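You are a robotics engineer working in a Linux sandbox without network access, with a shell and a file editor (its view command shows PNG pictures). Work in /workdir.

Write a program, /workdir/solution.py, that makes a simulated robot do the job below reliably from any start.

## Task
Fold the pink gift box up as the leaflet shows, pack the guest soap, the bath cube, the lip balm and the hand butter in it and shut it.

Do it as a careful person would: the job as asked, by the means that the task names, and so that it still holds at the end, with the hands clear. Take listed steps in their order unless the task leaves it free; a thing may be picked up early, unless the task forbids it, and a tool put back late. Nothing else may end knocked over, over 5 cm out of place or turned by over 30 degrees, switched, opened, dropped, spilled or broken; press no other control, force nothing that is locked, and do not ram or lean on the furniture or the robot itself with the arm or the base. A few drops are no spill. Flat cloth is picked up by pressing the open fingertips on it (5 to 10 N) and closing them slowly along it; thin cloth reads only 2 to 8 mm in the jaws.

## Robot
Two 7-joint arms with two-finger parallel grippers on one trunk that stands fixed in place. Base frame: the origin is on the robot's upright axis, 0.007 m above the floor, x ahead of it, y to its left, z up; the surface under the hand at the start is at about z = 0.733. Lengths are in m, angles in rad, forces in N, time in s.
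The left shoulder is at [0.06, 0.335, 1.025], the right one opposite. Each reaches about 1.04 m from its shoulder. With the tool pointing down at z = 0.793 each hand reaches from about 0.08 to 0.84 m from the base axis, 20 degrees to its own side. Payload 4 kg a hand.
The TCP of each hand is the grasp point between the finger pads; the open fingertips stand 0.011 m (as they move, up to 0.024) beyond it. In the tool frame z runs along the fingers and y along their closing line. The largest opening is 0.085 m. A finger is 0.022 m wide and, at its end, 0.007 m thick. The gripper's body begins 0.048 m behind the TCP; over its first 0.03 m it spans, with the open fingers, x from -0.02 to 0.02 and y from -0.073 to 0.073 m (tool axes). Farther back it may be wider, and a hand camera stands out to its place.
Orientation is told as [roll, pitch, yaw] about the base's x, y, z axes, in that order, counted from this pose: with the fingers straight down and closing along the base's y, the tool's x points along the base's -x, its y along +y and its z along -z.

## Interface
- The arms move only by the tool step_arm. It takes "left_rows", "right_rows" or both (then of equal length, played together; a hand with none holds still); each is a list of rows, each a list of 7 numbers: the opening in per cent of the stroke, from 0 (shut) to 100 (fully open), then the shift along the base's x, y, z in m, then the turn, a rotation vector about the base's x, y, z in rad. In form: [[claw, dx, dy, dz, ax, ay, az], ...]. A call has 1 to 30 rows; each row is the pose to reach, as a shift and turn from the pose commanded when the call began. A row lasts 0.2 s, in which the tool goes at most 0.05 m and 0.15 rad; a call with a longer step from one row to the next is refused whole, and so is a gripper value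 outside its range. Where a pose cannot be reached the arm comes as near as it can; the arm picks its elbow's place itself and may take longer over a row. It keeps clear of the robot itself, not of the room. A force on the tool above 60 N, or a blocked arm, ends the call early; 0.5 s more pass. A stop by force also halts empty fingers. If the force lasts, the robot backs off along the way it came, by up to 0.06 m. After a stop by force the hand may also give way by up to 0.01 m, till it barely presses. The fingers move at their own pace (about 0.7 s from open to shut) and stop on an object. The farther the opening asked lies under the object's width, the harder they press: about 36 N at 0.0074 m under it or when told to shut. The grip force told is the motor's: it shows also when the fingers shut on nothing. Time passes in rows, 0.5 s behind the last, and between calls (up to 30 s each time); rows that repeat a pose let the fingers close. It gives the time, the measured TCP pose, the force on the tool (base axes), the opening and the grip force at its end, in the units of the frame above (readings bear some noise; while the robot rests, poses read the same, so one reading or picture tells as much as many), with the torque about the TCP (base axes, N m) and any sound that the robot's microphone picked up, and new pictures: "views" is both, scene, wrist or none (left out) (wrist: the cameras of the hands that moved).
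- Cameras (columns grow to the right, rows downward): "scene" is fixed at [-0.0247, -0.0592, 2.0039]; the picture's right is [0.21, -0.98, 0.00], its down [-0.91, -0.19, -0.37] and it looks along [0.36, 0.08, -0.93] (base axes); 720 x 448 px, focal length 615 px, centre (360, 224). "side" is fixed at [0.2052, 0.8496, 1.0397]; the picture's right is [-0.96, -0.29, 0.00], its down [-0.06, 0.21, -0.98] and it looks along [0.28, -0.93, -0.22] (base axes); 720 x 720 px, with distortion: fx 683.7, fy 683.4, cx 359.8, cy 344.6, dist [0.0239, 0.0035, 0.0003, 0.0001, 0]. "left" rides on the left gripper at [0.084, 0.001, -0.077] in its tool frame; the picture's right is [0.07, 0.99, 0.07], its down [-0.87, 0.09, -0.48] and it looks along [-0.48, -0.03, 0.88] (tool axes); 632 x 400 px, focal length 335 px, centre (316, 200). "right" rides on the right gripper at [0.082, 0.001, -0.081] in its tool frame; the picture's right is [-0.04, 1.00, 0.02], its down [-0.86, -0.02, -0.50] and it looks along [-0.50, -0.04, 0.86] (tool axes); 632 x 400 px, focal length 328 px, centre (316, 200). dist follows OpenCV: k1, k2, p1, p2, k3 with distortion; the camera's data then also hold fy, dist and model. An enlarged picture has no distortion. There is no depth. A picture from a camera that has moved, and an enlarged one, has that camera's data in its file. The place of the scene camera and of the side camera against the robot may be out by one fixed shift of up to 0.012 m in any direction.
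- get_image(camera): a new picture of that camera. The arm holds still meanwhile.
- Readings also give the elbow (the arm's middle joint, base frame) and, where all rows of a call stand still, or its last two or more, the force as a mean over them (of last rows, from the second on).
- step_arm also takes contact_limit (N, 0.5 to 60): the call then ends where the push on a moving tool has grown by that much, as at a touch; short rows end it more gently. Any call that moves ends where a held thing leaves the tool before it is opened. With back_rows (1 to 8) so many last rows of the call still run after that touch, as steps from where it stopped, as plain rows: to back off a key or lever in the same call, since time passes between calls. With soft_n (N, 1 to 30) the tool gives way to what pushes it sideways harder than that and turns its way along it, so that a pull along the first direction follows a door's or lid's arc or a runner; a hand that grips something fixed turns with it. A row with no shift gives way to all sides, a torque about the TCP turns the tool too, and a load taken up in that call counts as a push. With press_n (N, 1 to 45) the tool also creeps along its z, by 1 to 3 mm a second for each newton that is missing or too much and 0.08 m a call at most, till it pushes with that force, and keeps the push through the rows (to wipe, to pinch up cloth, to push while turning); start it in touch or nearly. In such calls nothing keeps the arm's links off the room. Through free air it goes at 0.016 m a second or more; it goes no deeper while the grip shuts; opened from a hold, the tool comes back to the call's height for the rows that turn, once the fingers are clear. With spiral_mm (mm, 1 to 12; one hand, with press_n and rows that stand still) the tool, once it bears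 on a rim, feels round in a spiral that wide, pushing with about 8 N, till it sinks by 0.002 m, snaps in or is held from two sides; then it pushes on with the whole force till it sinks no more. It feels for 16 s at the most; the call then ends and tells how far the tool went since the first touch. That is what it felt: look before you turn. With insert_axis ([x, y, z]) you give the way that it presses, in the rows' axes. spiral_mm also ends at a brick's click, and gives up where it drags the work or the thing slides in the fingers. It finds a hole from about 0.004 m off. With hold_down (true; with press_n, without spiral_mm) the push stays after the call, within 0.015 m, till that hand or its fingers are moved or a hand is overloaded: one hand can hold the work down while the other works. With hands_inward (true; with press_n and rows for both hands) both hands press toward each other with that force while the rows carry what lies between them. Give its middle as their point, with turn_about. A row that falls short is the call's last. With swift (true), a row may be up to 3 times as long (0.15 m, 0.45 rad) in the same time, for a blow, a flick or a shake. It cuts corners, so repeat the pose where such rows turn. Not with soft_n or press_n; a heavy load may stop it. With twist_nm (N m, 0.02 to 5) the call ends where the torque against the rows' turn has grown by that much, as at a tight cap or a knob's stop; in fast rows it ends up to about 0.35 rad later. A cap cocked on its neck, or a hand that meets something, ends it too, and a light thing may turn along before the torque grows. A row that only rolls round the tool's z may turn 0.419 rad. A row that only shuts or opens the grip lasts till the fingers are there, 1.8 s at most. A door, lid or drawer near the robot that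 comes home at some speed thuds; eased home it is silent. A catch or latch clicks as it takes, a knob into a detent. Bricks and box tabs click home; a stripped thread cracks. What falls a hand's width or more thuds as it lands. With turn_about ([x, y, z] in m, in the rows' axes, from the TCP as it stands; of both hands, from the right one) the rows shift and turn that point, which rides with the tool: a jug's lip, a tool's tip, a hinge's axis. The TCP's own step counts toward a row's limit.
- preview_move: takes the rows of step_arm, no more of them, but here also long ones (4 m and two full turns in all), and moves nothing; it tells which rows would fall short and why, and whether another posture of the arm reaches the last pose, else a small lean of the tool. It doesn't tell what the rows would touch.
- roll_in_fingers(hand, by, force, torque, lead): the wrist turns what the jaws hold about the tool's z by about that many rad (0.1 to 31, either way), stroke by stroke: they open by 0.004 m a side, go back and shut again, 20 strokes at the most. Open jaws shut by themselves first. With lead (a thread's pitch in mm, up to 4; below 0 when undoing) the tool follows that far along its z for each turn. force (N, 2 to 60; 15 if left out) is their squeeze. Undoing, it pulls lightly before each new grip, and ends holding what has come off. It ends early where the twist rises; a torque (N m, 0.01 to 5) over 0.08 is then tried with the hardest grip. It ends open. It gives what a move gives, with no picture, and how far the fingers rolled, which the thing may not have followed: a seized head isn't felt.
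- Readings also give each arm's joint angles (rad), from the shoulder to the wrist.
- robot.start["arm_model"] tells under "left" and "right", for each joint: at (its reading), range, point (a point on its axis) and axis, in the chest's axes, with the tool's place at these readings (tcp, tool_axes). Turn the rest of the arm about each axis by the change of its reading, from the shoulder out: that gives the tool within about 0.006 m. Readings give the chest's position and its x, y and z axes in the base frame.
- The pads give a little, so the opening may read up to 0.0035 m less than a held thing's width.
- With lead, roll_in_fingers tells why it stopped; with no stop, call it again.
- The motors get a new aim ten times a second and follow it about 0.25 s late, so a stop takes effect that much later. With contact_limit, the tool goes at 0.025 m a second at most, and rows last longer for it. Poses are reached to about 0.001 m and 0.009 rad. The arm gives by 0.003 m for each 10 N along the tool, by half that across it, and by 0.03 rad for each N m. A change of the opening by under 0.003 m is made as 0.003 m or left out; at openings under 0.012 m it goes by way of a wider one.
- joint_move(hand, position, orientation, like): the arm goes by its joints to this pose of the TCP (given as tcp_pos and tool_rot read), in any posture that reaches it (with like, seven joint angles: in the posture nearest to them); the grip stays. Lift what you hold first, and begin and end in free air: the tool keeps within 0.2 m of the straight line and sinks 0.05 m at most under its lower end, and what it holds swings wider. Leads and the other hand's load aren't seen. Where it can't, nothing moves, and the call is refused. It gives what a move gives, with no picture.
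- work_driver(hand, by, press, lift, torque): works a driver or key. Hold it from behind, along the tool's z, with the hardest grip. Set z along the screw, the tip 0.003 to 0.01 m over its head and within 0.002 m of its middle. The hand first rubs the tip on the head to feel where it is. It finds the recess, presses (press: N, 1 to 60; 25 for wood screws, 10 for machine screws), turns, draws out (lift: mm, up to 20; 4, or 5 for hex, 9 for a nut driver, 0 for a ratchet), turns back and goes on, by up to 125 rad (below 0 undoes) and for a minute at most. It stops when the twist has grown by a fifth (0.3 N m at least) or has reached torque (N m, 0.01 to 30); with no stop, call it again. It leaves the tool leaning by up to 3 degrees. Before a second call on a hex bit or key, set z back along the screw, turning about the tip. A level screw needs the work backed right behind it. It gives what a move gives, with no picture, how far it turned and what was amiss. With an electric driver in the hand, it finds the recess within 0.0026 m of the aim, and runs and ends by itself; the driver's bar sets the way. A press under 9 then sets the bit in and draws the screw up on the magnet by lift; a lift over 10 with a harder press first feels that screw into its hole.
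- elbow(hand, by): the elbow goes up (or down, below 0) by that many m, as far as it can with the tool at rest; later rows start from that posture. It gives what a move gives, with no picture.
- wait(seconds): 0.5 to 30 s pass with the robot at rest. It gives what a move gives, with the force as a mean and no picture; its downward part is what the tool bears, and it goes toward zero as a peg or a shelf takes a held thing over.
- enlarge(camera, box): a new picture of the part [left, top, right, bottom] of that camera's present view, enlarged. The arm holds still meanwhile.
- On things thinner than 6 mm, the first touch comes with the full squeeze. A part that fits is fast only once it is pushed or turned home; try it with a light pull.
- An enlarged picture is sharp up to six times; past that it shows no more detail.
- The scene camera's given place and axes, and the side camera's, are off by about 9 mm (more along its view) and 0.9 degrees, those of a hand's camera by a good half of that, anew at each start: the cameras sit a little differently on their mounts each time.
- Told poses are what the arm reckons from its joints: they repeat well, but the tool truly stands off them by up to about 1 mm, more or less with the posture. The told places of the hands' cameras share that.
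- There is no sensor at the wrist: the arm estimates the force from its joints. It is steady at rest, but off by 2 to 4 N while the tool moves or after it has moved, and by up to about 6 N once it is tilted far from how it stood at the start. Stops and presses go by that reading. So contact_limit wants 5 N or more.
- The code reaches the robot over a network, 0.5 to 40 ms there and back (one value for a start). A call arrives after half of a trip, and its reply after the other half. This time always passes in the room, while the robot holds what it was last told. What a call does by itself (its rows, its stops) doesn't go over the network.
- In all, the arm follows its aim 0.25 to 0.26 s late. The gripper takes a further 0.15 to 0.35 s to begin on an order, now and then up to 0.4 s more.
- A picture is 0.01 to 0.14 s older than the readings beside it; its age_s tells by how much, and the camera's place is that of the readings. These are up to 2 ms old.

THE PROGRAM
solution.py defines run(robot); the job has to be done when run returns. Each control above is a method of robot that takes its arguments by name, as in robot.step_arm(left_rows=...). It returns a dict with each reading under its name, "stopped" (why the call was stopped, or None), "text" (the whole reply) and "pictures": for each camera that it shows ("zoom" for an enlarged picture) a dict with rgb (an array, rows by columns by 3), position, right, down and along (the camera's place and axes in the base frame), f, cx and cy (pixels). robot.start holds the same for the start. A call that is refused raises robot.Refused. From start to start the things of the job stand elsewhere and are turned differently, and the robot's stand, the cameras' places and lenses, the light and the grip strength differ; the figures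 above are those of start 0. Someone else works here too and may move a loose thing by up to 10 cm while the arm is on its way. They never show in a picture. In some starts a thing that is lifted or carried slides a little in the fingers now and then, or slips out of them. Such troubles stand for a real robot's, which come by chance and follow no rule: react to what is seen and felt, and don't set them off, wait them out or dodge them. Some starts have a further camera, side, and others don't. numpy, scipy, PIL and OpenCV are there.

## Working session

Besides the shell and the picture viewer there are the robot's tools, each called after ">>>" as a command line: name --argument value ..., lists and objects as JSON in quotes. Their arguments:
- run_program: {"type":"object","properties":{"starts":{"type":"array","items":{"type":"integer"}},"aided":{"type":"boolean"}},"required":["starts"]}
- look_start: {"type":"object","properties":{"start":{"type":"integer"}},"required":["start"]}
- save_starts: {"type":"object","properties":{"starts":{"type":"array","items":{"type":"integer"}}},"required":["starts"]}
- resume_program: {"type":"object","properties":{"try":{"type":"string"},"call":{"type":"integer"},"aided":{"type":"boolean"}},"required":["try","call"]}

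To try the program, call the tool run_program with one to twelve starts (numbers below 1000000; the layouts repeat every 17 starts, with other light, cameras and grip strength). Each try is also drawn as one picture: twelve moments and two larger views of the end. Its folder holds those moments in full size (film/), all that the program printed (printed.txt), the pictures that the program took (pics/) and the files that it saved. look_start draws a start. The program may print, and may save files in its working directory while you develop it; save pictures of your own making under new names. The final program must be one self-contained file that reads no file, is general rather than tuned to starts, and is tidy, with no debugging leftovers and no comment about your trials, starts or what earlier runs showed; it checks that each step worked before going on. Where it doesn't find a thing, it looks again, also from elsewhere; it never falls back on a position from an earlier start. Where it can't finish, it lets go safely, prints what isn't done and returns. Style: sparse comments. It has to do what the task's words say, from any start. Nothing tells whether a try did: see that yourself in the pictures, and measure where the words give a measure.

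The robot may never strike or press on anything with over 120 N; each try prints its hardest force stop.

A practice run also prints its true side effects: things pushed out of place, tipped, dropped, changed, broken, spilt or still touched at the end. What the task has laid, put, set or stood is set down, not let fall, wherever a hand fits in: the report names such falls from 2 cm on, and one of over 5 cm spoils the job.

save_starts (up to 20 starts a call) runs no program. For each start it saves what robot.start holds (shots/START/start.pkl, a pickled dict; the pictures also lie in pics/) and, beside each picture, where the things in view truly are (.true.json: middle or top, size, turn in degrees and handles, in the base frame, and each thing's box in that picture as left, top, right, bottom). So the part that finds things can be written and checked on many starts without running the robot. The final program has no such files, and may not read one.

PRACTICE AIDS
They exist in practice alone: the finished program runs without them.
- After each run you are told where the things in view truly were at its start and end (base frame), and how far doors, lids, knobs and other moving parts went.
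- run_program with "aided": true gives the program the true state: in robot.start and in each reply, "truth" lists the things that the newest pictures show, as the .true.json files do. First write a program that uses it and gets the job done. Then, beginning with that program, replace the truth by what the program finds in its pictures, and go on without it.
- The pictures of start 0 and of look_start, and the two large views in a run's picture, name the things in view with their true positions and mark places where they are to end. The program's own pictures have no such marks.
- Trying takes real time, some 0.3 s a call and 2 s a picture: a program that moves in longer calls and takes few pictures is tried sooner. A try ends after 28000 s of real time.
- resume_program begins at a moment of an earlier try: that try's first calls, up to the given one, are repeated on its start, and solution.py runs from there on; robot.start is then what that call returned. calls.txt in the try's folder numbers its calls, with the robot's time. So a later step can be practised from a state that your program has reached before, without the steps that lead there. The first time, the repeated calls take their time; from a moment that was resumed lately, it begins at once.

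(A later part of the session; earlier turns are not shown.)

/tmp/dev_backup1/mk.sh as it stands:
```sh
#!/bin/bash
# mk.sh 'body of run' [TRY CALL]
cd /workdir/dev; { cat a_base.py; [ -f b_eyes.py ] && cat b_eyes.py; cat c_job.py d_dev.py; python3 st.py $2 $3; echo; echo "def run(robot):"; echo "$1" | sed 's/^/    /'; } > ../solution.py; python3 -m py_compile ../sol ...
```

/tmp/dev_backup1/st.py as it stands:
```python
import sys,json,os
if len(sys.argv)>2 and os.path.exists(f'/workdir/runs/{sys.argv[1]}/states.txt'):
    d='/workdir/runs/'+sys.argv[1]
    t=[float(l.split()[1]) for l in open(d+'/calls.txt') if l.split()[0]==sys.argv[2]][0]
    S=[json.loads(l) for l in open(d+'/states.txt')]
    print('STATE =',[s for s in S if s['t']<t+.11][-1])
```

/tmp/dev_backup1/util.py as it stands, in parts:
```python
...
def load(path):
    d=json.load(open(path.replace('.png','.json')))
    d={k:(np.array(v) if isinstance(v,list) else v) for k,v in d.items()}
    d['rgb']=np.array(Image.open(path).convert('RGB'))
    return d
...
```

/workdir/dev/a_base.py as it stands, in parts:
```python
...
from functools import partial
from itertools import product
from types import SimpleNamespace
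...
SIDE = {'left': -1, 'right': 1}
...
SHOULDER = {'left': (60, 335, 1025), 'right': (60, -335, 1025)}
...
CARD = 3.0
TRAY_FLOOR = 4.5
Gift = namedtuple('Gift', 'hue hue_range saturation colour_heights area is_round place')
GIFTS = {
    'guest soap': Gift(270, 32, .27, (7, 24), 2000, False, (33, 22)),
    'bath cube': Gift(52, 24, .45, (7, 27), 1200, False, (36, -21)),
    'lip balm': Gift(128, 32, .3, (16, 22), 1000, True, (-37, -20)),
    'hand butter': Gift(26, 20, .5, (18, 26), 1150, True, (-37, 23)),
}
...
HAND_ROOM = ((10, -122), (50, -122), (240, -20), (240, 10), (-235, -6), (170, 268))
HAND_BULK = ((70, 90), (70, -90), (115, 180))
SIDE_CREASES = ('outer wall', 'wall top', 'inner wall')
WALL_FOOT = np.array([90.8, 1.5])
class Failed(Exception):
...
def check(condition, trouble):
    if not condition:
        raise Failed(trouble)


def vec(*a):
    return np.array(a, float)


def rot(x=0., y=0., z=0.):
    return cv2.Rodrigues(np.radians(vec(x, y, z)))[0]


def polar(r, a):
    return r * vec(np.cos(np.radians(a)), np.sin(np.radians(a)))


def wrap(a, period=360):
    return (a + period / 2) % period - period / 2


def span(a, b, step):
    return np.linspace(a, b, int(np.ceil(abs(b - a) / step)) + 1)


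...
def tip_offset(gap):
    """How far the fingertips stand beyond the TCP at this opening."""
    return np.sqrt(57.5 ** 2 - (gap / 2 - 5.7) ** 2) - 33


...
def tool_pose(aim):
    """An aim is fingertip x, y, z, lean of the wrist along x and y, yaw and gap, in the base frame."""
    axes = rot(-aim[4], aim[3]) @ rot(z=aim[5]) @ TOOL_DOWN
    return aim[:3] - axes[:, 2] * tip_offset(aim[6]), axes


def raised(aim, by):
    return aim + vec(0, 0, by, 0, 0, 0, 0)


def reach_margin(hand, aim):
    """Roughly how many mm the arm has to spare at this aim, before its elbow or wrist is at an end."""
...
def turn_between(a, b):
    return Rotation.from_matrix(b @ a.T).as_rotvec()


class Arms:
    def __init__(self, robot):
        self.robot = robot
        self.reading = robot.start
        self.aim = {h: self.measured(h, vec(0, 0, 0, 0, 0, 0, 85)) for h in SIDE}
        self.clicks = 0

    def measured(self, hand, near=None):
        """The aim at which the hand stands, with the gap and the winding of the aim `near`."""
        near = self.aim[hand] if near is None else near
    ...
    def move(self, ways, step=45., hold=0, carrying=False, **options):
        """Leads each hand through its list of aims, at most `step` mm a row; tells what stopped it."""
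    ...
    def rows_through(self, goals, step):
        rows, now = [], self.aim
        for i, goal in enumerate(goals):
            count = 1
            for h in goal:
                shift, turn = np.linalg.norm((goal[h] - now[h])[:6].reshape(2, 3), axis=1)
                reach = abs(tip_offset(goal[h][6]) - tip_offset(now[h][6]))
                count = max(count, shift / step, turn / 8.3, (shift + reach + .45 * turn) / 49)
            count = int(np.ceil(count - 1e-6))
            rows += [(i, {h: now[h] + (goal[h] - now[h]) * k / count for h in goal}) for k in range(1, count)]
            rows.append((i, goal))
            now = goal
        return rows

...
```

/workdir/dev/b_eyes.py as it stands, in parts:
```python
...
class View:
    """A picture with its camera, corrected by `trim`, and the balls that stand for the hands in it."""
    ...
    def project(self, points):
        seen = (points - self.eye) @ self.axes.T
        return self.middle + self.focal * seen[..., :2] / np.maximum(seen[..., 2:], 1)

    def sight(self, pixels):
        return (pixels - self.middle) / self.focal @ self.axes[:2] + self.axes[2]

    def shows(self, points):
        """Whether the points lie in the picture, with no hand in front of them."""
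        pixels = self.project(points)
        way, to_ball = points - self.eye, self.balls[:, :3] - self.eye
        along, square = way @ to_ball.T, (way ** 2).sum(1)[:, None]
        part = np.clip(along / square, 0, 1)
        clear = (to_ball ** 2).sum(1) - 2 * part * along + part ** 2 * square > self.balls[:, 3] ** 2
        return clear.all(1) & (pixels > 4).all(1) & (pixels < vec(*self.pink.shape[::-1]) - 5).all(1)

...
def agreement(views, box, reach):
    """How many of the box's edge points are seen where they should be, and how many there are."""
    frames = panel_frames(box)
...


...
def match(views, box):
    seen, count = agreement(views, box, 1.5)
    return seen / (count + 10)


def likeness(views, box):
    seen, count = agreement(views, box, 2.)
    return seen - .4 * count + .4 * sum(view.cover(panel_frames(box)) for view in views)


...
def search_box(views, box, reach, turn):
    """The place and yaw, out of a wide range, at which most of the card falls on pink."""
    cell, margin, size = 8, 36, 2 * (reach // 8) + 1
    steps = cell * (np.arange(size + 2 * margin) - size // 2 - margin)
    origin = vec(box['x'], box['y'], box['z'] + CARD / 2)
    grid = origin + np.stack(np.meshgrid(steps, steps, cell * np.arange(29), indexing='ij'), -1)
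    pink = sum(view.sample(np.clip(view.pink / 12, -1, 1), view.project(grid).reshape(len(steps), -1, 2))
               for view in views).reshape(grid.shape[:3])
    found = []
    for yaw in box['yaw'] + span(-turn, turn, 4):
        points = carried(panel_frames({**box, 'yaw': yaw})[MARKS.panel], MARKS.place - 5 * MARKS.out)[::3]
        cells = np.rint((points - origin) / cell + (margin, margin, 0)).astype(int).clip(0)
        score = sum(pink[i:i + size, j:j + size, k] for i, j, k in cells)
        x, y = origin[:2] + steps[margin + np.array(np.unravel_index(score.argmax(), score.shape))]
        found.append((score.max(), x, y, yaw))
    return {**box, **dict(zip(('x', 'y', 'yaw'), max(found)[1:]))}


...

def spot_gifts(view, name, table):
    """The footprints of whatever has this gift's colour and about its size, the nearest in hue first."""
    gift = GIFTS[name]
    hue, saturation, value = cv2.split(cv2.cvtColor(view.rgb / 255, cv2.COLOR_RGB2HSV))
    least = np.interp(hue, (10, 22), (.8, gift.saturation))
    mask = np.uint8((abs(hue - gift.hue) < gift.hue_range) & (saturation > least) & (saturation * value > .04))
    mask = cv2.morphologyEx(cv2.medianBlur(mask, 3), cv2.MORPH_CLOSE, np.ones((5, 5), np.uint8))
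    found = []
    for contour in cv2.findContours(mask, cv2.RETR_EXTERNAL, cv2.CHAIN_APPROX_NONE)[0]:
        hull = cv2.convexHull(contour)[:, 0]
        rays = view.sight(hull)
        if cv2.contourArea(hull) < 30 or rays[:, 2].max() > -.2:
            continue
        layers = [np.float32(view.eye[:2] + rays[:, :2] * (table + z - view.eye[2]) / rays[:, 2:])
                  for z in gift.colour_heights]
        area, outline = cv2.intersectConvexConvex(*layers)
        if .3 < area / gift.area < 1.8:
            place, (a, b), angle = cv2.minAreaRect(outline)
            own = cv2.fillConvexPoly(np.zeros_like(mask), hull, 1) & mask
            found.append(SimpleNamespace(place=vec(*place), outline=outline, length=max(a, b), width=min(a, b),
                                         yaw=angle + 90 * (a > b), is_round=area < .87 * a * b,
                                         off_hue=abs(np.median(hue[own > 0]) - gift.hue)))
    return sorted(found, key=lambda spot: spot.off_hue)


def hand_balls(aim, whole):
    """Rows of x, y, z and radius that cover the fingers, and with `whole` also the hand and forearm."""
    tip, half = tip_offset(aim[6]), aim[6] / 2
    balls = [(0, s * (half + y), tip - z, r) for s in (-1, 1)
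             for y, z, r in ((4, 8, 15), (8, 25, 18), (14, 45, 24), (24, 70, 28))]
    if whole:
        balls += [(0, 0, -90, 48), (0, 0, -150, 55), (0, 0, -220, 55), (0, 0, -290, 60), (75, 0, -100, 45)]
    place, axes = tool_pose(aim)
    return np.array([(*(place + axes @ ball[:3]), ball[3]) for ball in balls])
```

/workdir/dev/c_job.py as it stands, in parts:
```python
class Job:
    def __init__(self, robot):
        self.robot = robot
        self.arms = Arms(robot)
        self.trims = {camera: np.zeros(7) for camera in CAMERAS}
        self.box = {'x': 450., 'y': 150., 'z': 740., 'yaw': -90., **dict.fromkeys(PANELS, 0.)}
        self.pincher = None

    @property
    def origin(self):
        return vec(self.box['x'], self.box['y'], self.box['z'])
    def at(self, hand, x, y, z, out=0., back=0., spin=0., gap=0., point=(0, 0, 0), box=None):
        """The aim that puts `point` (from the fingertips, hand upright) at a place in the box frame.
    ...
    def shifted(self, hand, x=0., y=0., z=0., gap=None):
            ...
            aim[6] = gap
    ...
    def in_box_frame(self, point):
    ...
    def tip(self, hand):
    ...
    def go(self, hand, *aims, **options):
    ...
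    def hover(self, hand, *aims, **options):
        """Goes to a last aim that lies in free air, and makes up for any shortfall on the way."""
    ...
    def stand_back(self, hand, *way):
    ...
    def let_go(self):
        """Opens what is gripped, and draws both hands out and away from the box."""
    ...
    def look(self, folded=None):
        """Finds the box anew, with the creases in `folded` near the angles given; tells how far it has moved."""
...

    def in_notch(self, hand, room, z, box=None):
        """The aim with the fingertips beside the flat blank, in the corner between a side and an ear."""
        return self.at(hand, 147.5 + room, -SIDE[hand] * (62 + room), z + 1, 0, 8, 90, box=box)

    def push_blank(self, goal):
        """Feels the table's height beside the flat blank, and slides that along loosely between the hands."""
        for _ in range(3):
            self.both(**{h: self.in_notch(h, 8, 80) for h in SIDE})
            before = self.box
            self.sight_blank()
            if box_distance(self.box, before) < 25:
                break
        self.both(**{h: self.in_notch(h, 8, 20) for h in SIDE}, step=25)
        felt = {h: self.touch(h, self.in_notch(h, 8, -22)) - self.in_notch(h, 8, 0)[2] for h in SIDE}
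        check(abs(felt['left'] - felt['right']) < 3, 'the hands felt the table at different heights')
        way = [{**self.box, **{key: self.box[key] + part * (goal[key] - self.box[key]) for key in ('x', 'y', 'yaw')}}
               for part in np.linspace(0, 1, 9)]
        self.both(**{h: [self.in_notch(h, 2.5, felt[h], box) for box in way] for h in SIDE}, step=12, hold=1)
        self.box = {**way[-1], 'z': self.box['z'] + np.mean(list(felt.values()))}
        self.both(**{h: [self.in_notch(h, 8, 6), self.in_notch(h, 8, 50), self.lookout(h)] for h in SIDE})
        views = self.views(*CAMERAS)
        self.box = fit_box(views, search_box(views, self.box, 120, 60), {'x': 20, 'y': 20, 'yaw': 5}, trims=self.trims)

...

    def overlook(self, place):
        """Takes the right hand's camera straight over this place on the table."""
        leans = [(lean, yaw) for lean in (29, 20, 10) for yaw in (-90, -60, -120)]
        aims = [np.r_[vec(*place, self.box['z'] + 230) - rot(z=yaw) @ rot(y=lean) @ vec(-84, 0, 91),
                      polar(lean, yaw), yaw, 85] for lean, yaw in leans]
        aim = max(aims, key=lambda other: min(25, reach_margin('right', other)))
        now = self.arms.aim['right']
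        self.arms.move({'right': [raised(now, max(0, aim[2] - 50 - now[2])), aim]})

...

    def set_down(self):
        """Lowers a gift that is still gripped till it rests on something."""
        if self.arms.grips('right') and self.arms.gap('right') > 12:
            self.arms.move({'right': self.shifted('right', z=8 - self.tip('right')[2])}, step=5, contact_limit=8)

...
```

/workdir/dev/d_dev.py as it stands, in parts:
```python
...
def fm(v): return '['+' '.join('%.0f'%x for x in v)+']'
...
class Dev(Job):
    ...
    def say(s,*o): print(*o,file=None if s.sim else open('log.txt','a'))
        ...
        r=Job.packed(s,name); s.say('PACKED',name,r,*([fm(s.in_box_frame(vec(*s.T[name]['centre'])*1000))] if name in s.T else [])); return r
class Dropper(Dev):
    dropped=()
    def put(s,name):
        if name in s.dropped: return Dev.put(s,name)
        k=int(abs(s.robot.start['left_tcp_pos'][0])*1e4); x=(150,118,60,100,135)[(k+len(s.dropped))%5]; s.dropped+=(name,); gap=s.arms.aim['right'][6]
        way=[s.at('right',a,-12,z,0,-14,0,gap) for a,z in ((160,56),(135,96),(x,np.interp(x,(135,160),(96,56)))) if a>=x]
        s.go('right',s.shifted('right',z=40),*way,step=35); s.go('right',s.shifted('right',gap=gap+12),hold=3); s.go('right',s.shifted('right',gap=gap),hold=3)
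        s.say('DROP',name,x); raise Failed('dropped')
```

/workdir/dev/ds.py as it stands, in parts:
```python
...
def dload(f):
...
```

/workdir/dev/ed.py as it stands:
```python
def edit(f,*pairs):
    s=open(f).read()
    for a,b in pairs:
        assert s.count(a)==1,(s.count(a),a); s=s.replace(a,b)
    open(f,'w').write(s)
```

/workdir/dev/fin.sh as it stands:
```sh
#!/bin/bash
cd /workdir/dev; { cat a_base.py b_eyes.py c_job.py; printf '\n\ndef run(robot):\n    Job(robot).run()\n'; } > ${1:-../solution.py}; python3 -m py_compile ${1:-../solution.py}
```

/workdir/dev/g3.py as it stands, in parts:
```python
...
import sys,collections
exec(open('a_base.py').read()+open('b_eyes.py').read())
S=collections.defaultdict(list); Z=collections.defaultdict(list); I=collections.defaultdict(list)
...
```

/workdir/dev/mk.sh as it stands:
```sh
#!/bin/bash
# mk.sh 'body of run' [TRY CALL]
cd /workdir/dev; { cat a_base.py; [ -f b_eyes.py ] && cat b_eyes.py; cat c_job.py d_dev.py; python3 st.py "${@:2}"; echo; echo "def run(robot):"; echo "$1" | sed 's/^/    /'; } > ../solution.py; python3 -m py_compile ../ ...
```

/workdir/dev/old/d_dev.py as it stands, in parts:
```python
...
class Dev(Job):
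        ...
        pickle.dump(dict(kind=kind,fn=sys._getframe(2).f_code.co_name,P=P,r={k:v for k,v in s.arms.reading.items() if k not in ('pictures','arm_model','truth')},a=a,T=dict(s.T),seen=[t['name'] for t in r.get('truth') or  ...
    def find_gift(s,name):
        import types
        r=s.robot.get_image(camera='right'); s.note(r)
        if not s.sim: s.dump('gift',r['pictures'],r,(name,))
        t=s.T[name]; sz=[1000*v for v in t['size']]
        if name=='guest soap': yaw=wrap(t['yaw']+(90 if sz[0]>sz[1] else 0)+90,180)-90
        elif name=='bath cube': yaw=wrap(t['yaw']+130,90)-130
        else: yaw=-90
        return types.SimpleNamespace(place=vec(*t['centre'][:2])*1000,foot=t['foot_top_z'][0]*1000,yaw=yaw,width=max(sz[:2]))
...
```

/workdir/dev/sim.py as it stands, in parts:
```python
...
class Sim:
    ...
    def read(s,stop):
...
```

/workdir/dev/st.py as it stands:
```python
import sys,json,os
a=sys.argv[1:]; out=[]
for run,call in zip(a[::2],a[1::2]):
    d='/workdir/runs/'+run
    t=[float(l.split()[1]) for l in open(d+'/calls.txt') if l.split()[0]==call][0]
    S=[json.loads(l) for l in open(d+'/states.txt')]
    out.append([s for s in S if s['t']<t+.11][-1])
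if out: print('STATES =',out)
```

```bash
cd /workdir/dev; cat > p1.py <<'E'
from ed import edit
edit('a_base.py',
("""Gift = namedtuple('Gift', 'hue hue_range saturation colour_heights area is_round place')""",
 """Gift = namedtuple('Gift', 'hue hue_range saturation colour_heights size is_round place')"""),
("(7, 24), 2000,","(7, 24), (56, 36, 20),"),("(7, 27), 1200,","(7, 27), (34.5, 34.5, 23),"),
("(16, 22), 1000,","(16, 22), (36, 36, 18),"),("(18, 26), 1150,","(18, 26), (38, 38, 22),"),
("from itertools import product","from itertools import count, product"),
("""            count = 1
            for h in goal:
                shift, turn = np.linalg.norm((goal[h] - now[h])[:6].reshape(2, 3), axis=1)
                reach = abs(tip_offset(goal[h][6]) - tip_offset(now[h][6]))
                count = max(count, shift / step, turn / 8.3, (shift + reach + .45 * turn) / 49)
            count = int(np.ceil(count - 1e-6))
            rows += [(i, {h: now[h] + (goal[h] - now[h]) * k / count for h in goal}) for k in range(1, count)]
""","""            needed = max(rows_needed(now[h], goal[h], step) for h in goal)
            rows += [(i, {h: now[h] + (goal[h] - now[h]) * k / needed for h in goal}) for k in range(1, needed)]
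"""),
("""class Arms:
""","""def rows_needed(start, goal, step):
    def fits(a, b):
        (place_a, axes_a), (place_b, axes_b) = tool_pose(a), tool_pose(b)
        return np.linalg.norm(place_b - place_a) < 49 and np.linalg.norm(turn_between(axes_a, axes_b)) < .148

    shift, turn = np.linalg.norm((goal - start)[:6].reshape(2, 3), axis=1)
    for rows in count(int(np.ceil(max(1, shift / step, turn / 8.3) - 1e-6))):
        aims = np.linspace(start, goal, rows + 1)
        if all(map(fits, aims, aims[1:])):
            return rows


class Arms:
"""))
s=open('b_eyes.py').read()
a=s.index("    found = []\n    for contour"); b=s.index("def hand_balls")
s=s[:a]+'''    length, width, _ = gift.size
    found = []
    for contour in cv2.findContours(mask, cv2.RETR_EXTERNAL, cv2.CHAIN_APPROX_NONE)[0]:
        hull = cv2.convexHull(contour)[:, 0]
        if cv2.contourArea(hull) < 30 or view.sight(hull)[:, 2].max() > -.2:
            continue
        layers = [np.float32(view.on_level(hull, table + z)) for z in gift.colour_heights]
        area, outline = cv2.intersectConvexConvex(*layers)
        share = area / (length * width * (np.pi / 4 if gift.is_round else 1))
        if least_share < share < 1.8:
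            spot = footprint(outline, gift.size[2])
            spot.mask = cv2.fillConvexPoly(np.zeros_like(mask), hull, 1) & mask
            spot.off_hue = abs(np.median(hue[spot.mask > 0]) - gift.hue) / gift.hue_range
            spot.is_round = area < .87 * spot.length * spot.width
            spot.lies_flat = share > .7 and spot.width / spot.length > .83 * width / length
            spot.doubt = spot.off_hue - min(share, .8)
            found.append(spot)
    return sorted(found, key=lambda spot: spot.doubt)


def fit_tumbled(name, views, masks, place, table):
    """The footprint of the gift on whichever face explains the masks of its colour; None if none does."""
    gift = GIFTS[name]
    rim = [polar(1, a) for a in range(0, 360, 20)] if gift.is_round else list(product((-1, 1), repeat=2))
    layers = ((1, (0, 1)), (.95, (-1, 0))) if gift.is_round else ((1, (-1, 1)),)
    coloured, *bare = [np.multiply([(scale * x, scale * y, z) for x, y in rim for z in levels], gift.size) / 2
                       for scale, levels in layers]

    def drawn(view, turn, middle):
        image = np.zeros_like(masks[0])
        in_front = bare if turn[:, 2] @ (view.eye - middle) < 0 else []
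        for part, colour in zip([coloured, *in_front], (1, 0)):
            pixels = np.int32(np.rint(view.project(middle + part @ turn.T)))
            cv2.fillConvexPoly(image, cv2.convexHull(pixels), colour)
        return image

    def centre(view, image, z):
        return view.on_level(cv2.findNonZero(image).mean(0), z)[0]

    def settled(turn):
        middle = vec(*place, table + 2 + abs(turn[2]) @ gift.size / 2)
        for _ in range(2):
            shifts, weights = [vec(0, 0)], [1]
            for view, mask in zip(views, masks):
                image = drawn(view, turn, middle)
                if image.any() and mask.any():
                    shifts.append(centre(view, mask, middle[2]) - centre(view, image, middle[2]))
                    weights.append(cv2.countNonZero(mask))
            middle[:2] += np.average(shifts, 0, weights)
        images = np.array([drawn(view, turn, middle) for view in views])
        overlap = np.count_nonzero(images & masks) / (np.count_nonzero(images | masks) + 1)
        return overlap, middle + np.vstack([coloured, *bare]) @ turn.T

    tilts = [rot(), rot(90), rot(180) if gift.is_round else rot(y=90)]
    yaws = np.linspace(0, 360 if gift.is_round else 180, 30, endpoint=False)
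    overlap, corners = max((settled(rot(z=yaw) @ tilt) for tilt in tilts for yaw in yaws), key=lambda fit: fit[0])
    return footprint(cv2.convexHull(np.float32(corners[:, :2])), np.ptp(corners[:, 2])) if overlap > .35 else None


'''+s[b:]
open('b_eyes.py','w').write(s)
edit('b_eyes.py',
('''def spot_gifts(view, name, table):
    """The footprints of whatever has this gift's colour and about its size, the nearest in hue first."""
''','''def footprint(outline, height):
    place, (a, b), angle = cv2.minAreaRect(outline)
    return SimpleNamespace(place=vec(*place), outline=outline, height=height, length=max(a, b), width=min(a, b),
                           yaw=angle + 90 * (a > b))


def spot_gifts(view, name, table, least_share=.3):
    """The footprints of whatever has this gift's colour and about its size, the likeliest first."""
'''),
('''    def shows(self, points):''','''    def on_level(self, pixels, z):
        rays = self.sight(pixels)
        return self.eye[:2] + rays[:, :2] * (z - self.eye[2]) / rays[:, 2:]

    def shows(self, points):'''),
("""    seen, count = agreement(views, box, 1.5)
    return seen / (count + 10)""","""    seen, total = agreement(views, box, 1.5)
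    return seen / (total + 10)"""),
("""    seen, count = agreement(views, box, 2.)
    return seen - .4 * count""","""    seen, total = agreement(views, box, 2.)
    return seen - .4 * total"""))
s=open('c_job.py').read()
a=s.index("    def overlook("); b=s.index("    def set_down(")
s=s[:a]+'''    def beside_box(self, place):
        return self.in_box_frame(vec(*place, 0))[:2]

    def overlook(self, x, y):
        """The right hand's view from straight over this place in the box frame, or as near as the lid allows."""
        eye = self.at('right', max(x, 150), y, 230)[:3]
        aims = [np.r_[eye - rot(z=yaw) @ rot(y=lean) @ vec(-84, 0, 91), polar(lean, yaw), yaw, 85]
                for lean, yaw in product((29, 20, 10), (-90, -60, -120))]
        aim = max(aims, key=lambda other: min(25, reach_margin('right', other)))
        now = self.arms.aim['right']
        self.arms.move({'right': [raised(now, max(0, aim[2] - 50 - now[2])), aim]})
        return self.views('right')[0]

    def loose(self, name, view):
        """Where the view shows this gift to the right of the box, the likeliest place first."""
        return [spot for spot in spot_gifts(view, name, self.box['z'], .1)
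                if (spot.off_hue < .55 or spot.lies_flat and spot.is_round == GIFTS[name].is_round)
                and 180 < spot.place[0] < 760 and 90 < self.beside_box(spot.place)[0] < 620]

    def inspect(self, name, place):
        """Looks down on the place, and from the side too if the gift does not lie flat; gives footprint and view."""
        views, masks = [], []
        for outward in (0, 125):
            x, y = self.beside_box(place)
            views.append(self.overlook(x + outward, y))
            spot = next((s for s in self.loose(name, views[-1]) if np.linalg.norm(s.place - place) < 45), None)
            if spot and not outward:
                place = spot.place
                if spot.lies_flat:
                    return spot, views[0]
            masks.append(spot.mask if spot else np.zeros(views[-1].pink.shape, np.uint8))
        return fit_tumbled(name, views, masks, place, self.box['z']), views[0]

    def find_gift(self, name):
        """Looks for the gift, first where the tray stands and then elsewhere."""
        for x, y in ((350, 0), (220, -30), (330, 120), (470, 0), (350, -40)):
            spots = self.loose(name, self.overlook(x, y)) or self.loose(name, *self.views('scene'))
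            for glimpse in spots[:2]:
                spot, view = self.inspect(name, glimpse.place)
                if spot:
                    return spot, view
        raise Failed(f'the {name} was not found')

    def best_grip(self, name, spot, view, tried):
        """The grip with most room for the fingers, the hand and the arm, shunning the yaws that were `tried`."""
        others = [other.outline for kind in GIFTS for other in spot_gifts(view, kind, self.box['z'])
                  if np.linalg.norm(other.place - spot.place) > 20]
        most_spin = np.interp(self.beside_box(spot.place)[0], (195, 208, 265, 275), (50, 100, 110, 270))

        def ease(grip):
            yaw, half = grip.aim[5], grip.aim[6] / 2
            fingers = [spot.place + polar(x, yaw) + polar(s * (half + y), yaw + 90)
                       for x, y, s in product((-13, 0, 11), (0, 13), (-1, 1))]
            room = [-cv2.pointPolygonTest(outline, point.tolist(), True) for point in fingers for outline in others]
            return (4 * min([5, *room]) + min(25, reach_margin('right', grip.aim)) - .03 * abs(yaw + 80)
                    - 10 * (spot.length > 1.25 * grip.width) - 40 * (self.box['yaw'] + 90 - yaw > most_spin)
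                    - 9 * sum(abs(wrap(yaw - old, 180)) < 30 for old in tried))

        grips, is_disc = [], GIFTS[name].is_round and spot.height < 30
        heading = np.degrees(np.arctan2(*(spot.place - SHOULDER['right'][:2])[::-1]))
        for turn in range(-360, 360, 15 if is_disc else 90):
            yaw, width = spot.yaw + turn, spot.width if turn % 180 and not is_disc else spot.length
            if -165 < yaw + heading < 42:
                aim = np.r_[spot.place, self.box['z'] + 11, polar(-14, yaw), yaw, min(85, width + 14)]
                grips.append(Grip(aim, width, 12, 50 if spot.height > 45 else -14 if spot.length > 45 > width else 0))
        return max(grips, key=ease)

    def grip_by_wall(self, spot):
        """The grip for drawing a gift away from the box, with the hand leaning clear of the wall and the lid."""
        x, y = np.transpose([self.beside_box(point) for point in spot.outline[:, 0]])
        width = np.ptp(y)
        aim = self.at('right', max(105, x.min() + np.ptp(x) / 2), y.min() + width / 2, 11, 40, 0, 90, min(85, width + 16))
        return Grip(aim, width, width - spot.width + 9, 40)

    def grasp(self, grip):
        self.go('right', raised(grip.aim, 32), step=25)
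        self.arms.move({'right': grip.aim}, step=5, contact_limit=8)
        if self.arms.measured('right')[2] < grip.aim[2] + 5:
            for squeeze in span(3, grip.slack, 3):
                self.go('right', self.shifted('right', gap=grip.width - squeeze), hold=4)
                if self.arms.reading['right_gripper_force'] > 14:
                    return True
        self.go('right', self.shifted('right', z=3, gap=grip.aim[6]), hold=3)
        return False

    def pick(self, name):
        last, tried = np.inf, []
        for _ in range(9):
            spot, view = self.find_gift(name)
            by_wall = self.beside_box(spot.place)[0] < 195
            grip = self.grip_by_wall(spot) if by_wall else self.best_grip(name, spot, view, tried)
            self.hover('right', raised(grip.aim, 120), raised(grip.aim, spot.height + 25))
            places = [last] + [other.place for other in spot_gifts(*self.views('right'), name, self.box['z'])]
            last = spot.place
            if min(np.linalg.norm(place - spot.place) for place in places) > 5:
                continue
            if not self.grasp(grip):
                tried.append(grip.aim[5])
            elif grip.aside_lean:
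                self.set_aside(grip.aside_lean)
                tried = []
            else:
                return
        raise Failed(f'the {name} could not be gripped')

    def set_aside(self, out):
        """Sets a gift that cannot be packed in this grip down where it is free on all sides."""
        width, gap = self.arms.gap('right'), self.arms.aim['right'][6]
        aim = self.at('right', 212, -10, self.tip('right')[2] - TRAY_FLOOR, out, 0, 90, gap)
        self.hover('right', self.shifted('right', z=35), raised(aim, 40), raised(aim, 18), step=35, carrying=True)
        self.arms.move({'right': aim}, step=4, contact_limit=8)
        self.go('right', self.shifted('right', z=2, gap=min(85, width + 14)), hold=3)
        self.stand_back('right', self.shifted('right', z=70))
        self.look()

    def put(self, name):
        """Carries the gripped gift low over the side wall and sets it down at its place in the box."""
        x, y = GIFTS[name].place
        width, gap = self.arms.gap('right'), self.arms.aim['right'][6]
        lowest = self.tip('right')[2] - TRAY_FLOOR + CARD + .09 * width

        def over_place(z):
            return self.at('right', x, y, lowest + z, -10 * np.sign(x), -14, 0, gap)

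        beside = [self.at('right', x, -12, z, 0, -14, 0, gap) for x, z in ((160, 56), (135, 96))]
        self.hover('right', self.shifted('right', z=40), *beside, over_place(80), step=35, carrying=True)
        self.go('right', over_place(36), step=15, carrying=True)
        check(self.arms.grips('right'), f'the {name} slipped out of the fingers')
        self.arms.move({'right': over_place(0)}, step=4, contact_limit=8)
        self.go('right', self.shifted('right', gap=width + 7), hold=3)
        self.go('right', self.shifted('right', x=-4 * np.sign(x), y=-3, z=22), step=10)

    def packed(self, name):
        """Looks into the box, from two sides if need be, whether the gift lies in it beside those packed before."""
        for x, y in ((0, 0), (GIFTS[name].place[0], 15)):
            self.go('right', self.at('right', x, y, 110, 0, -14, 0, 60))
            seen = [self.beside_box(spot.place) for view in self.views('right', 'left')
                    for spot in spot_gifts(view, name, self.box['z'])]
            alike = [place for other, place in self.stowed.items() if abs(GIFTS[other].hue - GIFTS[name].hue) < 40]
            inside = [place for place in seen if (abs(place) < (75, 50)).all()
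                      and all(np.linalg.norm(place - other) > 28 for other in alike)]
            if inside:
                self.stowed[name] = inside[0]
                break
        self.stand_back('right', self.at('right', 120, -30, 150, 20, -14, 0, 60))
        self.look()
        return name in self.stowed

    def pack(self, name):
        for _ in range(4):
            try:
                self.pick(name)
                self.put(name)
            except Failed:
                self.set_down()
                self.let_go()
                self.stand_back('right')
                self.look()
                self.go('right', self.at('right', 120, -30, 150, 20, -14, 0, 60))
            if self.packed(name):
                return
        raise Failed(f'the {name} did not get into the box')

'''+s[b:]
open('c_job.py','w').write(s)
edit('a_base.py',("HAND_BULK = ((70, 90), (70, -90), (115, 180))\n",""),
("GIFTS = {","Grip = namedtuple('Grip', 'aim width slack aside_lean')\nGIFTS = {"))
edit('c_job.py',("        self.pincher = None\n\n    @property","        self.pincher = None\n        self.stowed = {}\n\n    @property"),
('''    def in_notch(self, hand, room, z, box=None):
        """The aim with the fingertips beside the flat blank, in the corner between a side and an ear."""
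        return self.at(hand, 147.5 + room, -SIDE[hand] * (62 + room), z + 1, 0, 8, 90, box=box)

    def push_blank(self, goal):
        """Feels the table's height beside the flat blank, and slides that along loosely between the hands."""
''','''    def push_blank(self, goal):
        """Feels the table's height in two opposite notches of the blank, and slides that along between the hands."""
        diagonal = 1 if self.box['yaw'] < -110 else -1

        def in_notch(hand, room, z, box=None):
            return self.at(hand, 147.5 + room, diagonal * SIDE[hand] * (62 + room), z + 1, 0, 8, 90, box=box)

'''))
s=open('c_job.py').read().replace('self.in_notch','in_notch'); open('c_job.py','w').write(s)
E
python3 p1.py; awk 'length>120{print FILENAME": "FNR}' a_base.py b_eyes.py c_job.py; grep -n "count" b_eyes.py c_job.py | head
cat > g4.py <<'E'
from ds import *
import sys,collections
for f in ('a_base.py','b_eyes.py','c_job.py'): exec(open(f).read())
C=collections.Counter()
for f in sorted(glob.glob('../runs/04[3-8]*/d*.pkl')):
    d=pickle.load(open(f,'rb'))
    if d['fn']!='find_gift': continue
    d=dload(f); j=Job.__new__(Job); j.box=d['box']
    for c in d['P']:
      v=View(c,d['P'][c],d['trims'][c],np.zeros((1,4)))
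      for n in GIFTS:
        if n not in d['T']: continue
        t=vec(*d['T'][n]['centre'])*1000; out=j.in_box_frame(t)[0]>90; L=j.loose(n,v); k=[i for i,s in enumerate(L) if np.linalg.norm(s.place-t[:2])<25]
        key=(c,n,'out' if out else 'in',k[:1].__repr__(),len(L)-len(k)); C[key]+=1
        if out and k[:1]!=[0] and '048' not in f: print(f[8:],key,v.project(t).round())
for k in sorted(C): print(k,C[k])
E
python3 g4.py | tail -60
```

```text
c_job.py: 546
b_eyes.py:336:                    weights.append(cv2.countNonZero(mask))
b_eyes.py:339:        overlap = np.count_nonzero(images & masks) / (np.count_nonzero(images | masks) + 1)
c_job.py:19:        x and the lean `out` count toward the hand's own side; `spin` turns its camera inward.
046_start107/d050.pkl ('scene', 'hand butter', 'out', '[1]', 3) [406. 152.]
046_start107/d051.pkl ('right', 'hand butter', 'out', '[]', 1) [744. 213.]
046_start107/d052.pkl ('right', 'hand butter', 'out', '[]', 4) [670. 673.]
046_start107/d053.pkl ('right', 'hand butter', 'out', '[]', 0) [385. 737.]
046_start107/d054.pkl ('scene', 'hand butter', 'out', '[]', 1) [406. 152.]
046_start107/d055.pkl ('right', 'hand butter', 'out', '[]', 0) [130. 480.]
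046_start107/d056.pkl ('scene', 'hand butter', 'out', '[1]', 2) [406. 152.]
046_start107/d057.pkl ('right', 'hand butter', 'out', '[]', 1) [733. 376.]
046_start107/d058.pkl ('right', 'hand butter', 'out', '[]', 2) [589. 784.]
046_start109/d042.pkl ('right', 'hand butter', 'out', '[]', 0) [477. 300.]
046_start202/d035.pkl ('right', 'hand butter', 'out', '[]', 0) [136. 345.]
047_start202/d040.pkl ('scene', 'bath cube', 'out', '[]', 0) [474. 228.]
047_start202/d041.pkl ('right', 'bath cube', 'out', '[]', 0) [395. 637.]
047_start202/d041.pkl ('right', 'lip balm', 'out', '[]', 0) [260. 504.]
047_start202/d041.pkl ('right', 'hand butter', 'out', '[]', 0) [237. 632.]
047_start204/d033.pkl ('right', 'bath cube', 'out', '[]', 0) [183. 320.]
047_start206/d042.pkl ('right', 'hand butter', 'out', '[]', 0) [486. 342.]
047_start207/d037.pkl ('right', 'hand butter', 'out', '[1]', 1) [331. 387.]
047_start207/d043.pkl ('right', 'hand butter', 'out', '[]', 0) [324. 419.]
('right', 'bath cube', 'in', '[]', 0) 159
('right', 'bath cube', 'in', '[]', 1) 2
('right', 'bath cube', 'out', '[0]', 0) 202
('right', 'bath cube', 'out', '[0]', 1) 5
('right', 'bath cube', 'out', '[]', 0) 57
('right', 'guest soap', 'in', '[]', 0) 258
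('right', 'guest soap', 'out', '[0]', 0) 141
('right', 'guest soap', 'out', '[]', 0) 21
('right', 'guest soap', 'out', '[]', 1) 5
('right', 'hand butter', 'out', '[0]', 0) 281
('right', 'hand butter', 'out', '[0]', 1) 34
('right', 'hand butter', 'out', '[0]', 2) 1
('right', 'hand butter', 'out', '[1]', 1) 4
('right', 'hand butter', 'out', '[]', 0) 98
('right', 'hand butter', 'out', '[]', 1) 5
('right', 'hand butter', 'out', '[]', 2) 1
('right', 'hand butter', 'out', '[]', 4) 1
('right', 'lip balm', 'in', '[]', 0) 58
('right', 'lip balm', 'out', '[0]', 0) 287
('right', 'lip balm', 'out', '[]', 0) 80
('scene', 'bath cube', 'in', '[]', 0) 35
('scene', 'bath cube', 'in', '[]', 1) 7
('scene', 'bath cube', 'in', '[]', 2) 1
('scene', 'bath cube', 'out', '[0]', 0) 34
('scene', 'bath cube', 'out', '[0]', 1) 5
('scene', 'bath cube', 'out', '[0]', 2) 1
('scene', 'bath cube', 'out', '[]', 0) 9
('scene', 'guest soap', 'in', '[]', 0) 66
('scene', 'guest soap', 'out', '[0]', 0) 21
('scene', 'guest soap', 'out', '[]', 1) 5
('scene', 'hand butter', 'out', '[0]', 0) 49
('scene', 'hand butter', 'out', '[0]', 1) 17
('scene', 'hand butter', 'out', '[0]', 2) 11
('scene', 'hand butter', 'out', '[1]', 2) 2
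('scene', 'hand butter', 'out', '[1]', 3) 1
('scene', 'hand butter', 'out', '[]', 0) 10
('scene', 'hand butter', 'out', '[]', 1) 1
('scene', 'hand butter', 'out', '[]', 2) 1
('scene', 'lip balm', 'in', '[]', 0) 7
('scene', 'lip balm', 'out', '[0]', 0) 61
('scene', 'lip balm', 'out', '[]', 0) 24
```

```bash
cd /workdir/dev; cat > p2.py <<'E'
from ed import edit
edit('c_job.py',
("""                grips.append(Grip(aim, width, 12, 50 if spot.height > 45 else -14 if spot.length > 45 > width else 0))
""","""                grips.append(Grip(aim, width, 12))
"""),
("""        width = np.ptp(y)
        aim = self.at('right', max(105, x.min() + np.ptp(x) / 2), y.min() + width / 2, 11, 40, 0, 90, min(85, width + 16))
        return Grip(aim, width, width - spot.width + 9, 40)
""","""        x, y, width = (x.min() + x.max()) / 2, (y.min() + y.max()) / 2, np.ptp(y)
        return Grip(self.at('right', max(105, x), y, 11, 40, 0, 90, min(85, width + 16)), width, width - spot.width + 9)
"""),
("""            elif grip.aside_lean:
                self.set_aside(grip.aside_lean)
                tried = []
            else:
                return
""","""                continue
            tried = []
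            if by_wall:
                self.set_aside(40)
            elif spot.length > 1.25 * grip.width:
                self.set_aside(-14)
            elif spot.height > 30:
                self.set_aside(50)
            else:
                return
"""),
("""    def pick(self, name):
        last, tried = np.inf, []
        for _ in range(9):""",'''    def pick(self, name):
        """Grips the gift lengthwise; first draws it from the box, turns it or lays it flat if that is needed."""
        last, tried = np.inf, []
        for _ in range(12):'''),
('"""Sets a gift that cannot be packed in this grip down where it is free on all sides."""',
 '"""Sets the gripped gift down where it is free on all sides, with the hand leaning `out`."""'))
edit('a_base.py',("'aim width slack aside_lean'","'aim width slack'"))
s=open('d_dev.py').read()
a=s.index("    def best_grip("); b=s.index("    def packed(")
s=s[:a]+'''    def find_gift(s,name):
        spot,view=Job.find_gift(s,name); t=s.T.get(name)
        s.say('GIFT d%d'%s.nd,name,fm(s.beside_box(spot.place)),'%.0fx%.0fx%.0f'%(spot.length,spot.width,spot.height),'flat' if hasattr(spot,'mask') else 'FIT',*(['err',fm(vec(*t['centre'][:2])*1000-spot.place),'z%.0f'%(t['centre'][2]*1000-s.box['z']),'tilt',t.get('tilt')] if t else [])); return spot,view
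    def grasp(s,g):
        r=Job.grasp(s,g); s.say('GRASP spin %.0f w %.0f gap %.0f reach %.0f'%(s.box['yaw']+90-g.aim[5],g.width,s.arms.gap('right'),reach_margin('right',g.aim)),r); return r
    def set_aside(s,out): s.say('ASIDE',out); Job.set_aside(s,out)
'''+s[b:s.index('class Dropper')]+'''class Dropper(Dev):
    dropped=()
    def rng(s): return np.random.default_rng(int(abs(s.robot.start['left_tcp_pos'][0])*1e4)+len(s.dropped)+SEED)
    def best_grip(s,name,spot,view,tried):
        if name=='guest soap' and name not in s.dropped and s.rng().random()<.4: tried=[spot.yaw]*4
        return Job.best_grip(s,name,spot,view,tried)
    def set_aside(s,out):
        if not s.dropped: s.put('guest soap')
        Dev.set_aside(s,out)
    def put(s,name):
        if name in s.dropped: return Dev.put(s,name)
        g=s.rng(); kind=g.random(); s.dropped+=(name,); gap=s.arms.aim['right'][6]
        if kind<.5:
            x=g.choice([118,135,170,215]); spin=90 if x<150 else g.uniform(50,100); y=g.uniform(-40,-10)
            a=s.at('right',x,y,30,*polar(58,90-spin),spin,gap); far=s.at('right',x+50,y,40,*polar(58,90-spin),spin,gap)
            s.go('right',s.shifted('right',z=50),raised(far,30),far,a,step=35); s.arms.move({'right':raised(a,-18)},step=4,contact_limit=8)
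            a=s.at('right',x,y,17,*polar(68,90-spin),spin,gap); s.arms.move({'right':a},step=4,contact_limit=12)
            s.go('right',s.shifted('right',gap=gap+18),hold=3); s.go('right',s.shifted('right',x=20,z=70))
        else:
            x=g.choice([230,180,150,135,118,105])
            way=[s.at('right',a,-12,z,0,-14,0,gap) for a,z in ((160,56),(135,96),(x,np.interp(x,(135,160),(96,56)))) if a>=x]
            s.go('right',s.shifted('right',z=40),*way,step=35); s.go('right',s.shifted('right',gap=gap+8),hold=2); s.go('right',s.shifted('right',gap=gap+18),hold=3)
        s.say('DROP',name,'tumble' if kind<.5 else 'drop',x); raise Failed('dropped')
SEED=0
'''
open('d_dev.py','w').write(s)
E
python3 p2.py; awk 'length>120{print FILENAME": "FNR}' a_base.py b_eyes.py c_job.py
python3 - <<'E'
import json
for s in (305,306): print(json.load(open(f'/workdir/runs/049_start{s}/pics/000_left.json'))['position'])
E
cat > g5.py <<'E'
from ds import *
import json,time
for f in ('a_base.py','b_eyes.py','c_job.py'): exec(open(f).read())
def pic(n):
    p=json.load(open(f'../runs/049_start306/pics/{n}.json')); p['rgb']=cv2.imread(f'../runs/049_start306/pics/{n}.png')[...,::-1]; return p
V=[View('right',pic(n),np.zeros(7),np.zeros((1,4))) for n in ('402_right','424_right')]
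S=[spot_gifts(v,'lip balm',733.5,.1)[0] for v in V]; print([(s.place,s.length,s.width,s.off_hue,s.lies_flat) for s in S])
t=time.time(); r=fit_tumbled('lip balm',V,[s.mask for s in S],S[0].place,733.5); print(time.time()-t,r.place,r.height,r.length,r.width,r.yaw)
E
python3 g5.py
```

```text
[0.3679, 0.0969, 1.1365]
[0.4246, 0.201, 1.1328]
[(array([381.7902832 ,  33.07239151]), 30.78443145751953, 9.71871280670166, np.float32(0.17086983), False), (array([380.05541992,  29.87343597]), 31.286733627319336, 9.489376068115234, np.float32(0.2513597), False)]
0.13270354270935059 [380.39825439  35.15005112] 35.4530791084394 36.0 18.000001907348633 90.0
```

```bash
cd /workdir/dev; cat >> g5.py <<'E'
print([v.eye.round() for v in V],[v.project(vec(376,22,750)).round() for v in V],[cv2.findNonZero(s.mask).mean(0).round() for s in S])
src=open('b_eyes.py').read().replace("    return footprint(cv2.convexHull(np.f","    print(overlap,corners[:36].mean(0))\n    return footprint(cv2.convexHull(np.f"); exec(src)
fit_tumbled('lip balm',V,[s.mask for s in S],S[0].place,733.5)
for v,s in zip(V,S): print(fit_tumbled('lip balm',[v],[s.mask],s.place,733.5).place)
E
python3 g5.py
```

```text
[(array([381.7902832 ,  33.07239151]), 30.78443145751953, 9.71871280670166, np.float32(0.17086983), False), (array([380.05541992,  29.87343597]), 31.286733627319336, 9.489376068115234, np.float32(0.2513597), False)]
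0.13396096229553223 [380.39825439  35.15005112] 35.4530791084394 36.0 18.000001907348633 90.0
[array([ 382.,   13., 1030.]), array([359., -45., 956.])] [array([325., 283.]), array([344., 118.])] [array([[328., 269.]]), array([[350., 104.]])]
0.4066840277777778 [380.39826929  30.65004958 753.5       ]
0.6698841698841699 [380.05364914  32.11171671 753.5       ]
[379.11804199  27.7100563 ]
0.7121212121212122 [379.35291425  24.53208142 753.5       ]
[378.4173584   20.13042068]
```

```bash
cd /workdir/dev; cat > p3.py <<'E'
s=open('b_eyes.py').read()
a=s.index("    def centre(view, image, z):"); b=s.index("    tilts = [rot(), rot(90)")
s=s[:a]+'''    def aligned(view, mask, turn):
        middle = vec(*place, table + 2 + abs(turn[2]) @ gift.size / 2)
        for _ in range(2):
            image = drawn(view, turn, middle)
            if image.any() and mask.any():
                seen, expected = view.on_level([cv2.findNonZero(i).mean((0, 1)) for i in (mask, image)], middle[2])
                middle[:2] += seen - expected
        return middle, drawn(view, turn, middle)

    def settled(turn):
        middles, images = map(np.array, zip(*[aligned(view, mask, turn) for view, mask in zip(views, masks)]))
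        middle = np.average(middles, 0, [cv2.countNonZero(mask) + 1 for mask in masks])
        overlap = np.count_nonzero(images & masks) / (np.count_nonzero(images | masks) + 1)
        return overlap, middle + np.vstack([coloured, *bare]) @ turn.T

'''+s[b:]
open('b_eyes.py','w').write(s)
E
python3 p3.py; python3 g5.py
./mk.sh 'p=robot.start["pictures"]["left"]["position"][0]
(Dev if abs(p-.4246)<2e-4 else Dropper)(robot).run()'
```

```text
[(array([381.7902832 ,  33.07239151]), 30.78443145751953, 9.71871280670166, np.float32(0.17086983), False), (array([380.05541992,  29.87343597]), 31.286733627319336, 9.489376068115234, np.float32(0.2513597), False)]
0.1313016414642334 [378.56585693  23.04384232] 35.4530791084394 36.00001907348633 18.000001907348633 78.0
[array([ 382.,   13., 1030.]), array([359., -45., 956.])] [array([325., 283.]), array([344., 118.])] [array([[328., 269.]]), array([[350., 104.]])]
0.6876790830945558 [379.50151205  27.445499   753.5       ]
0.6788461538461539 [380.04644634  32.09726297 753.5       ]
[379.11087036  27.69559288]
0.7121212121212122 [379.35029328  24.51649259 753.5       ]
[378.41467285  20.11482811]
```

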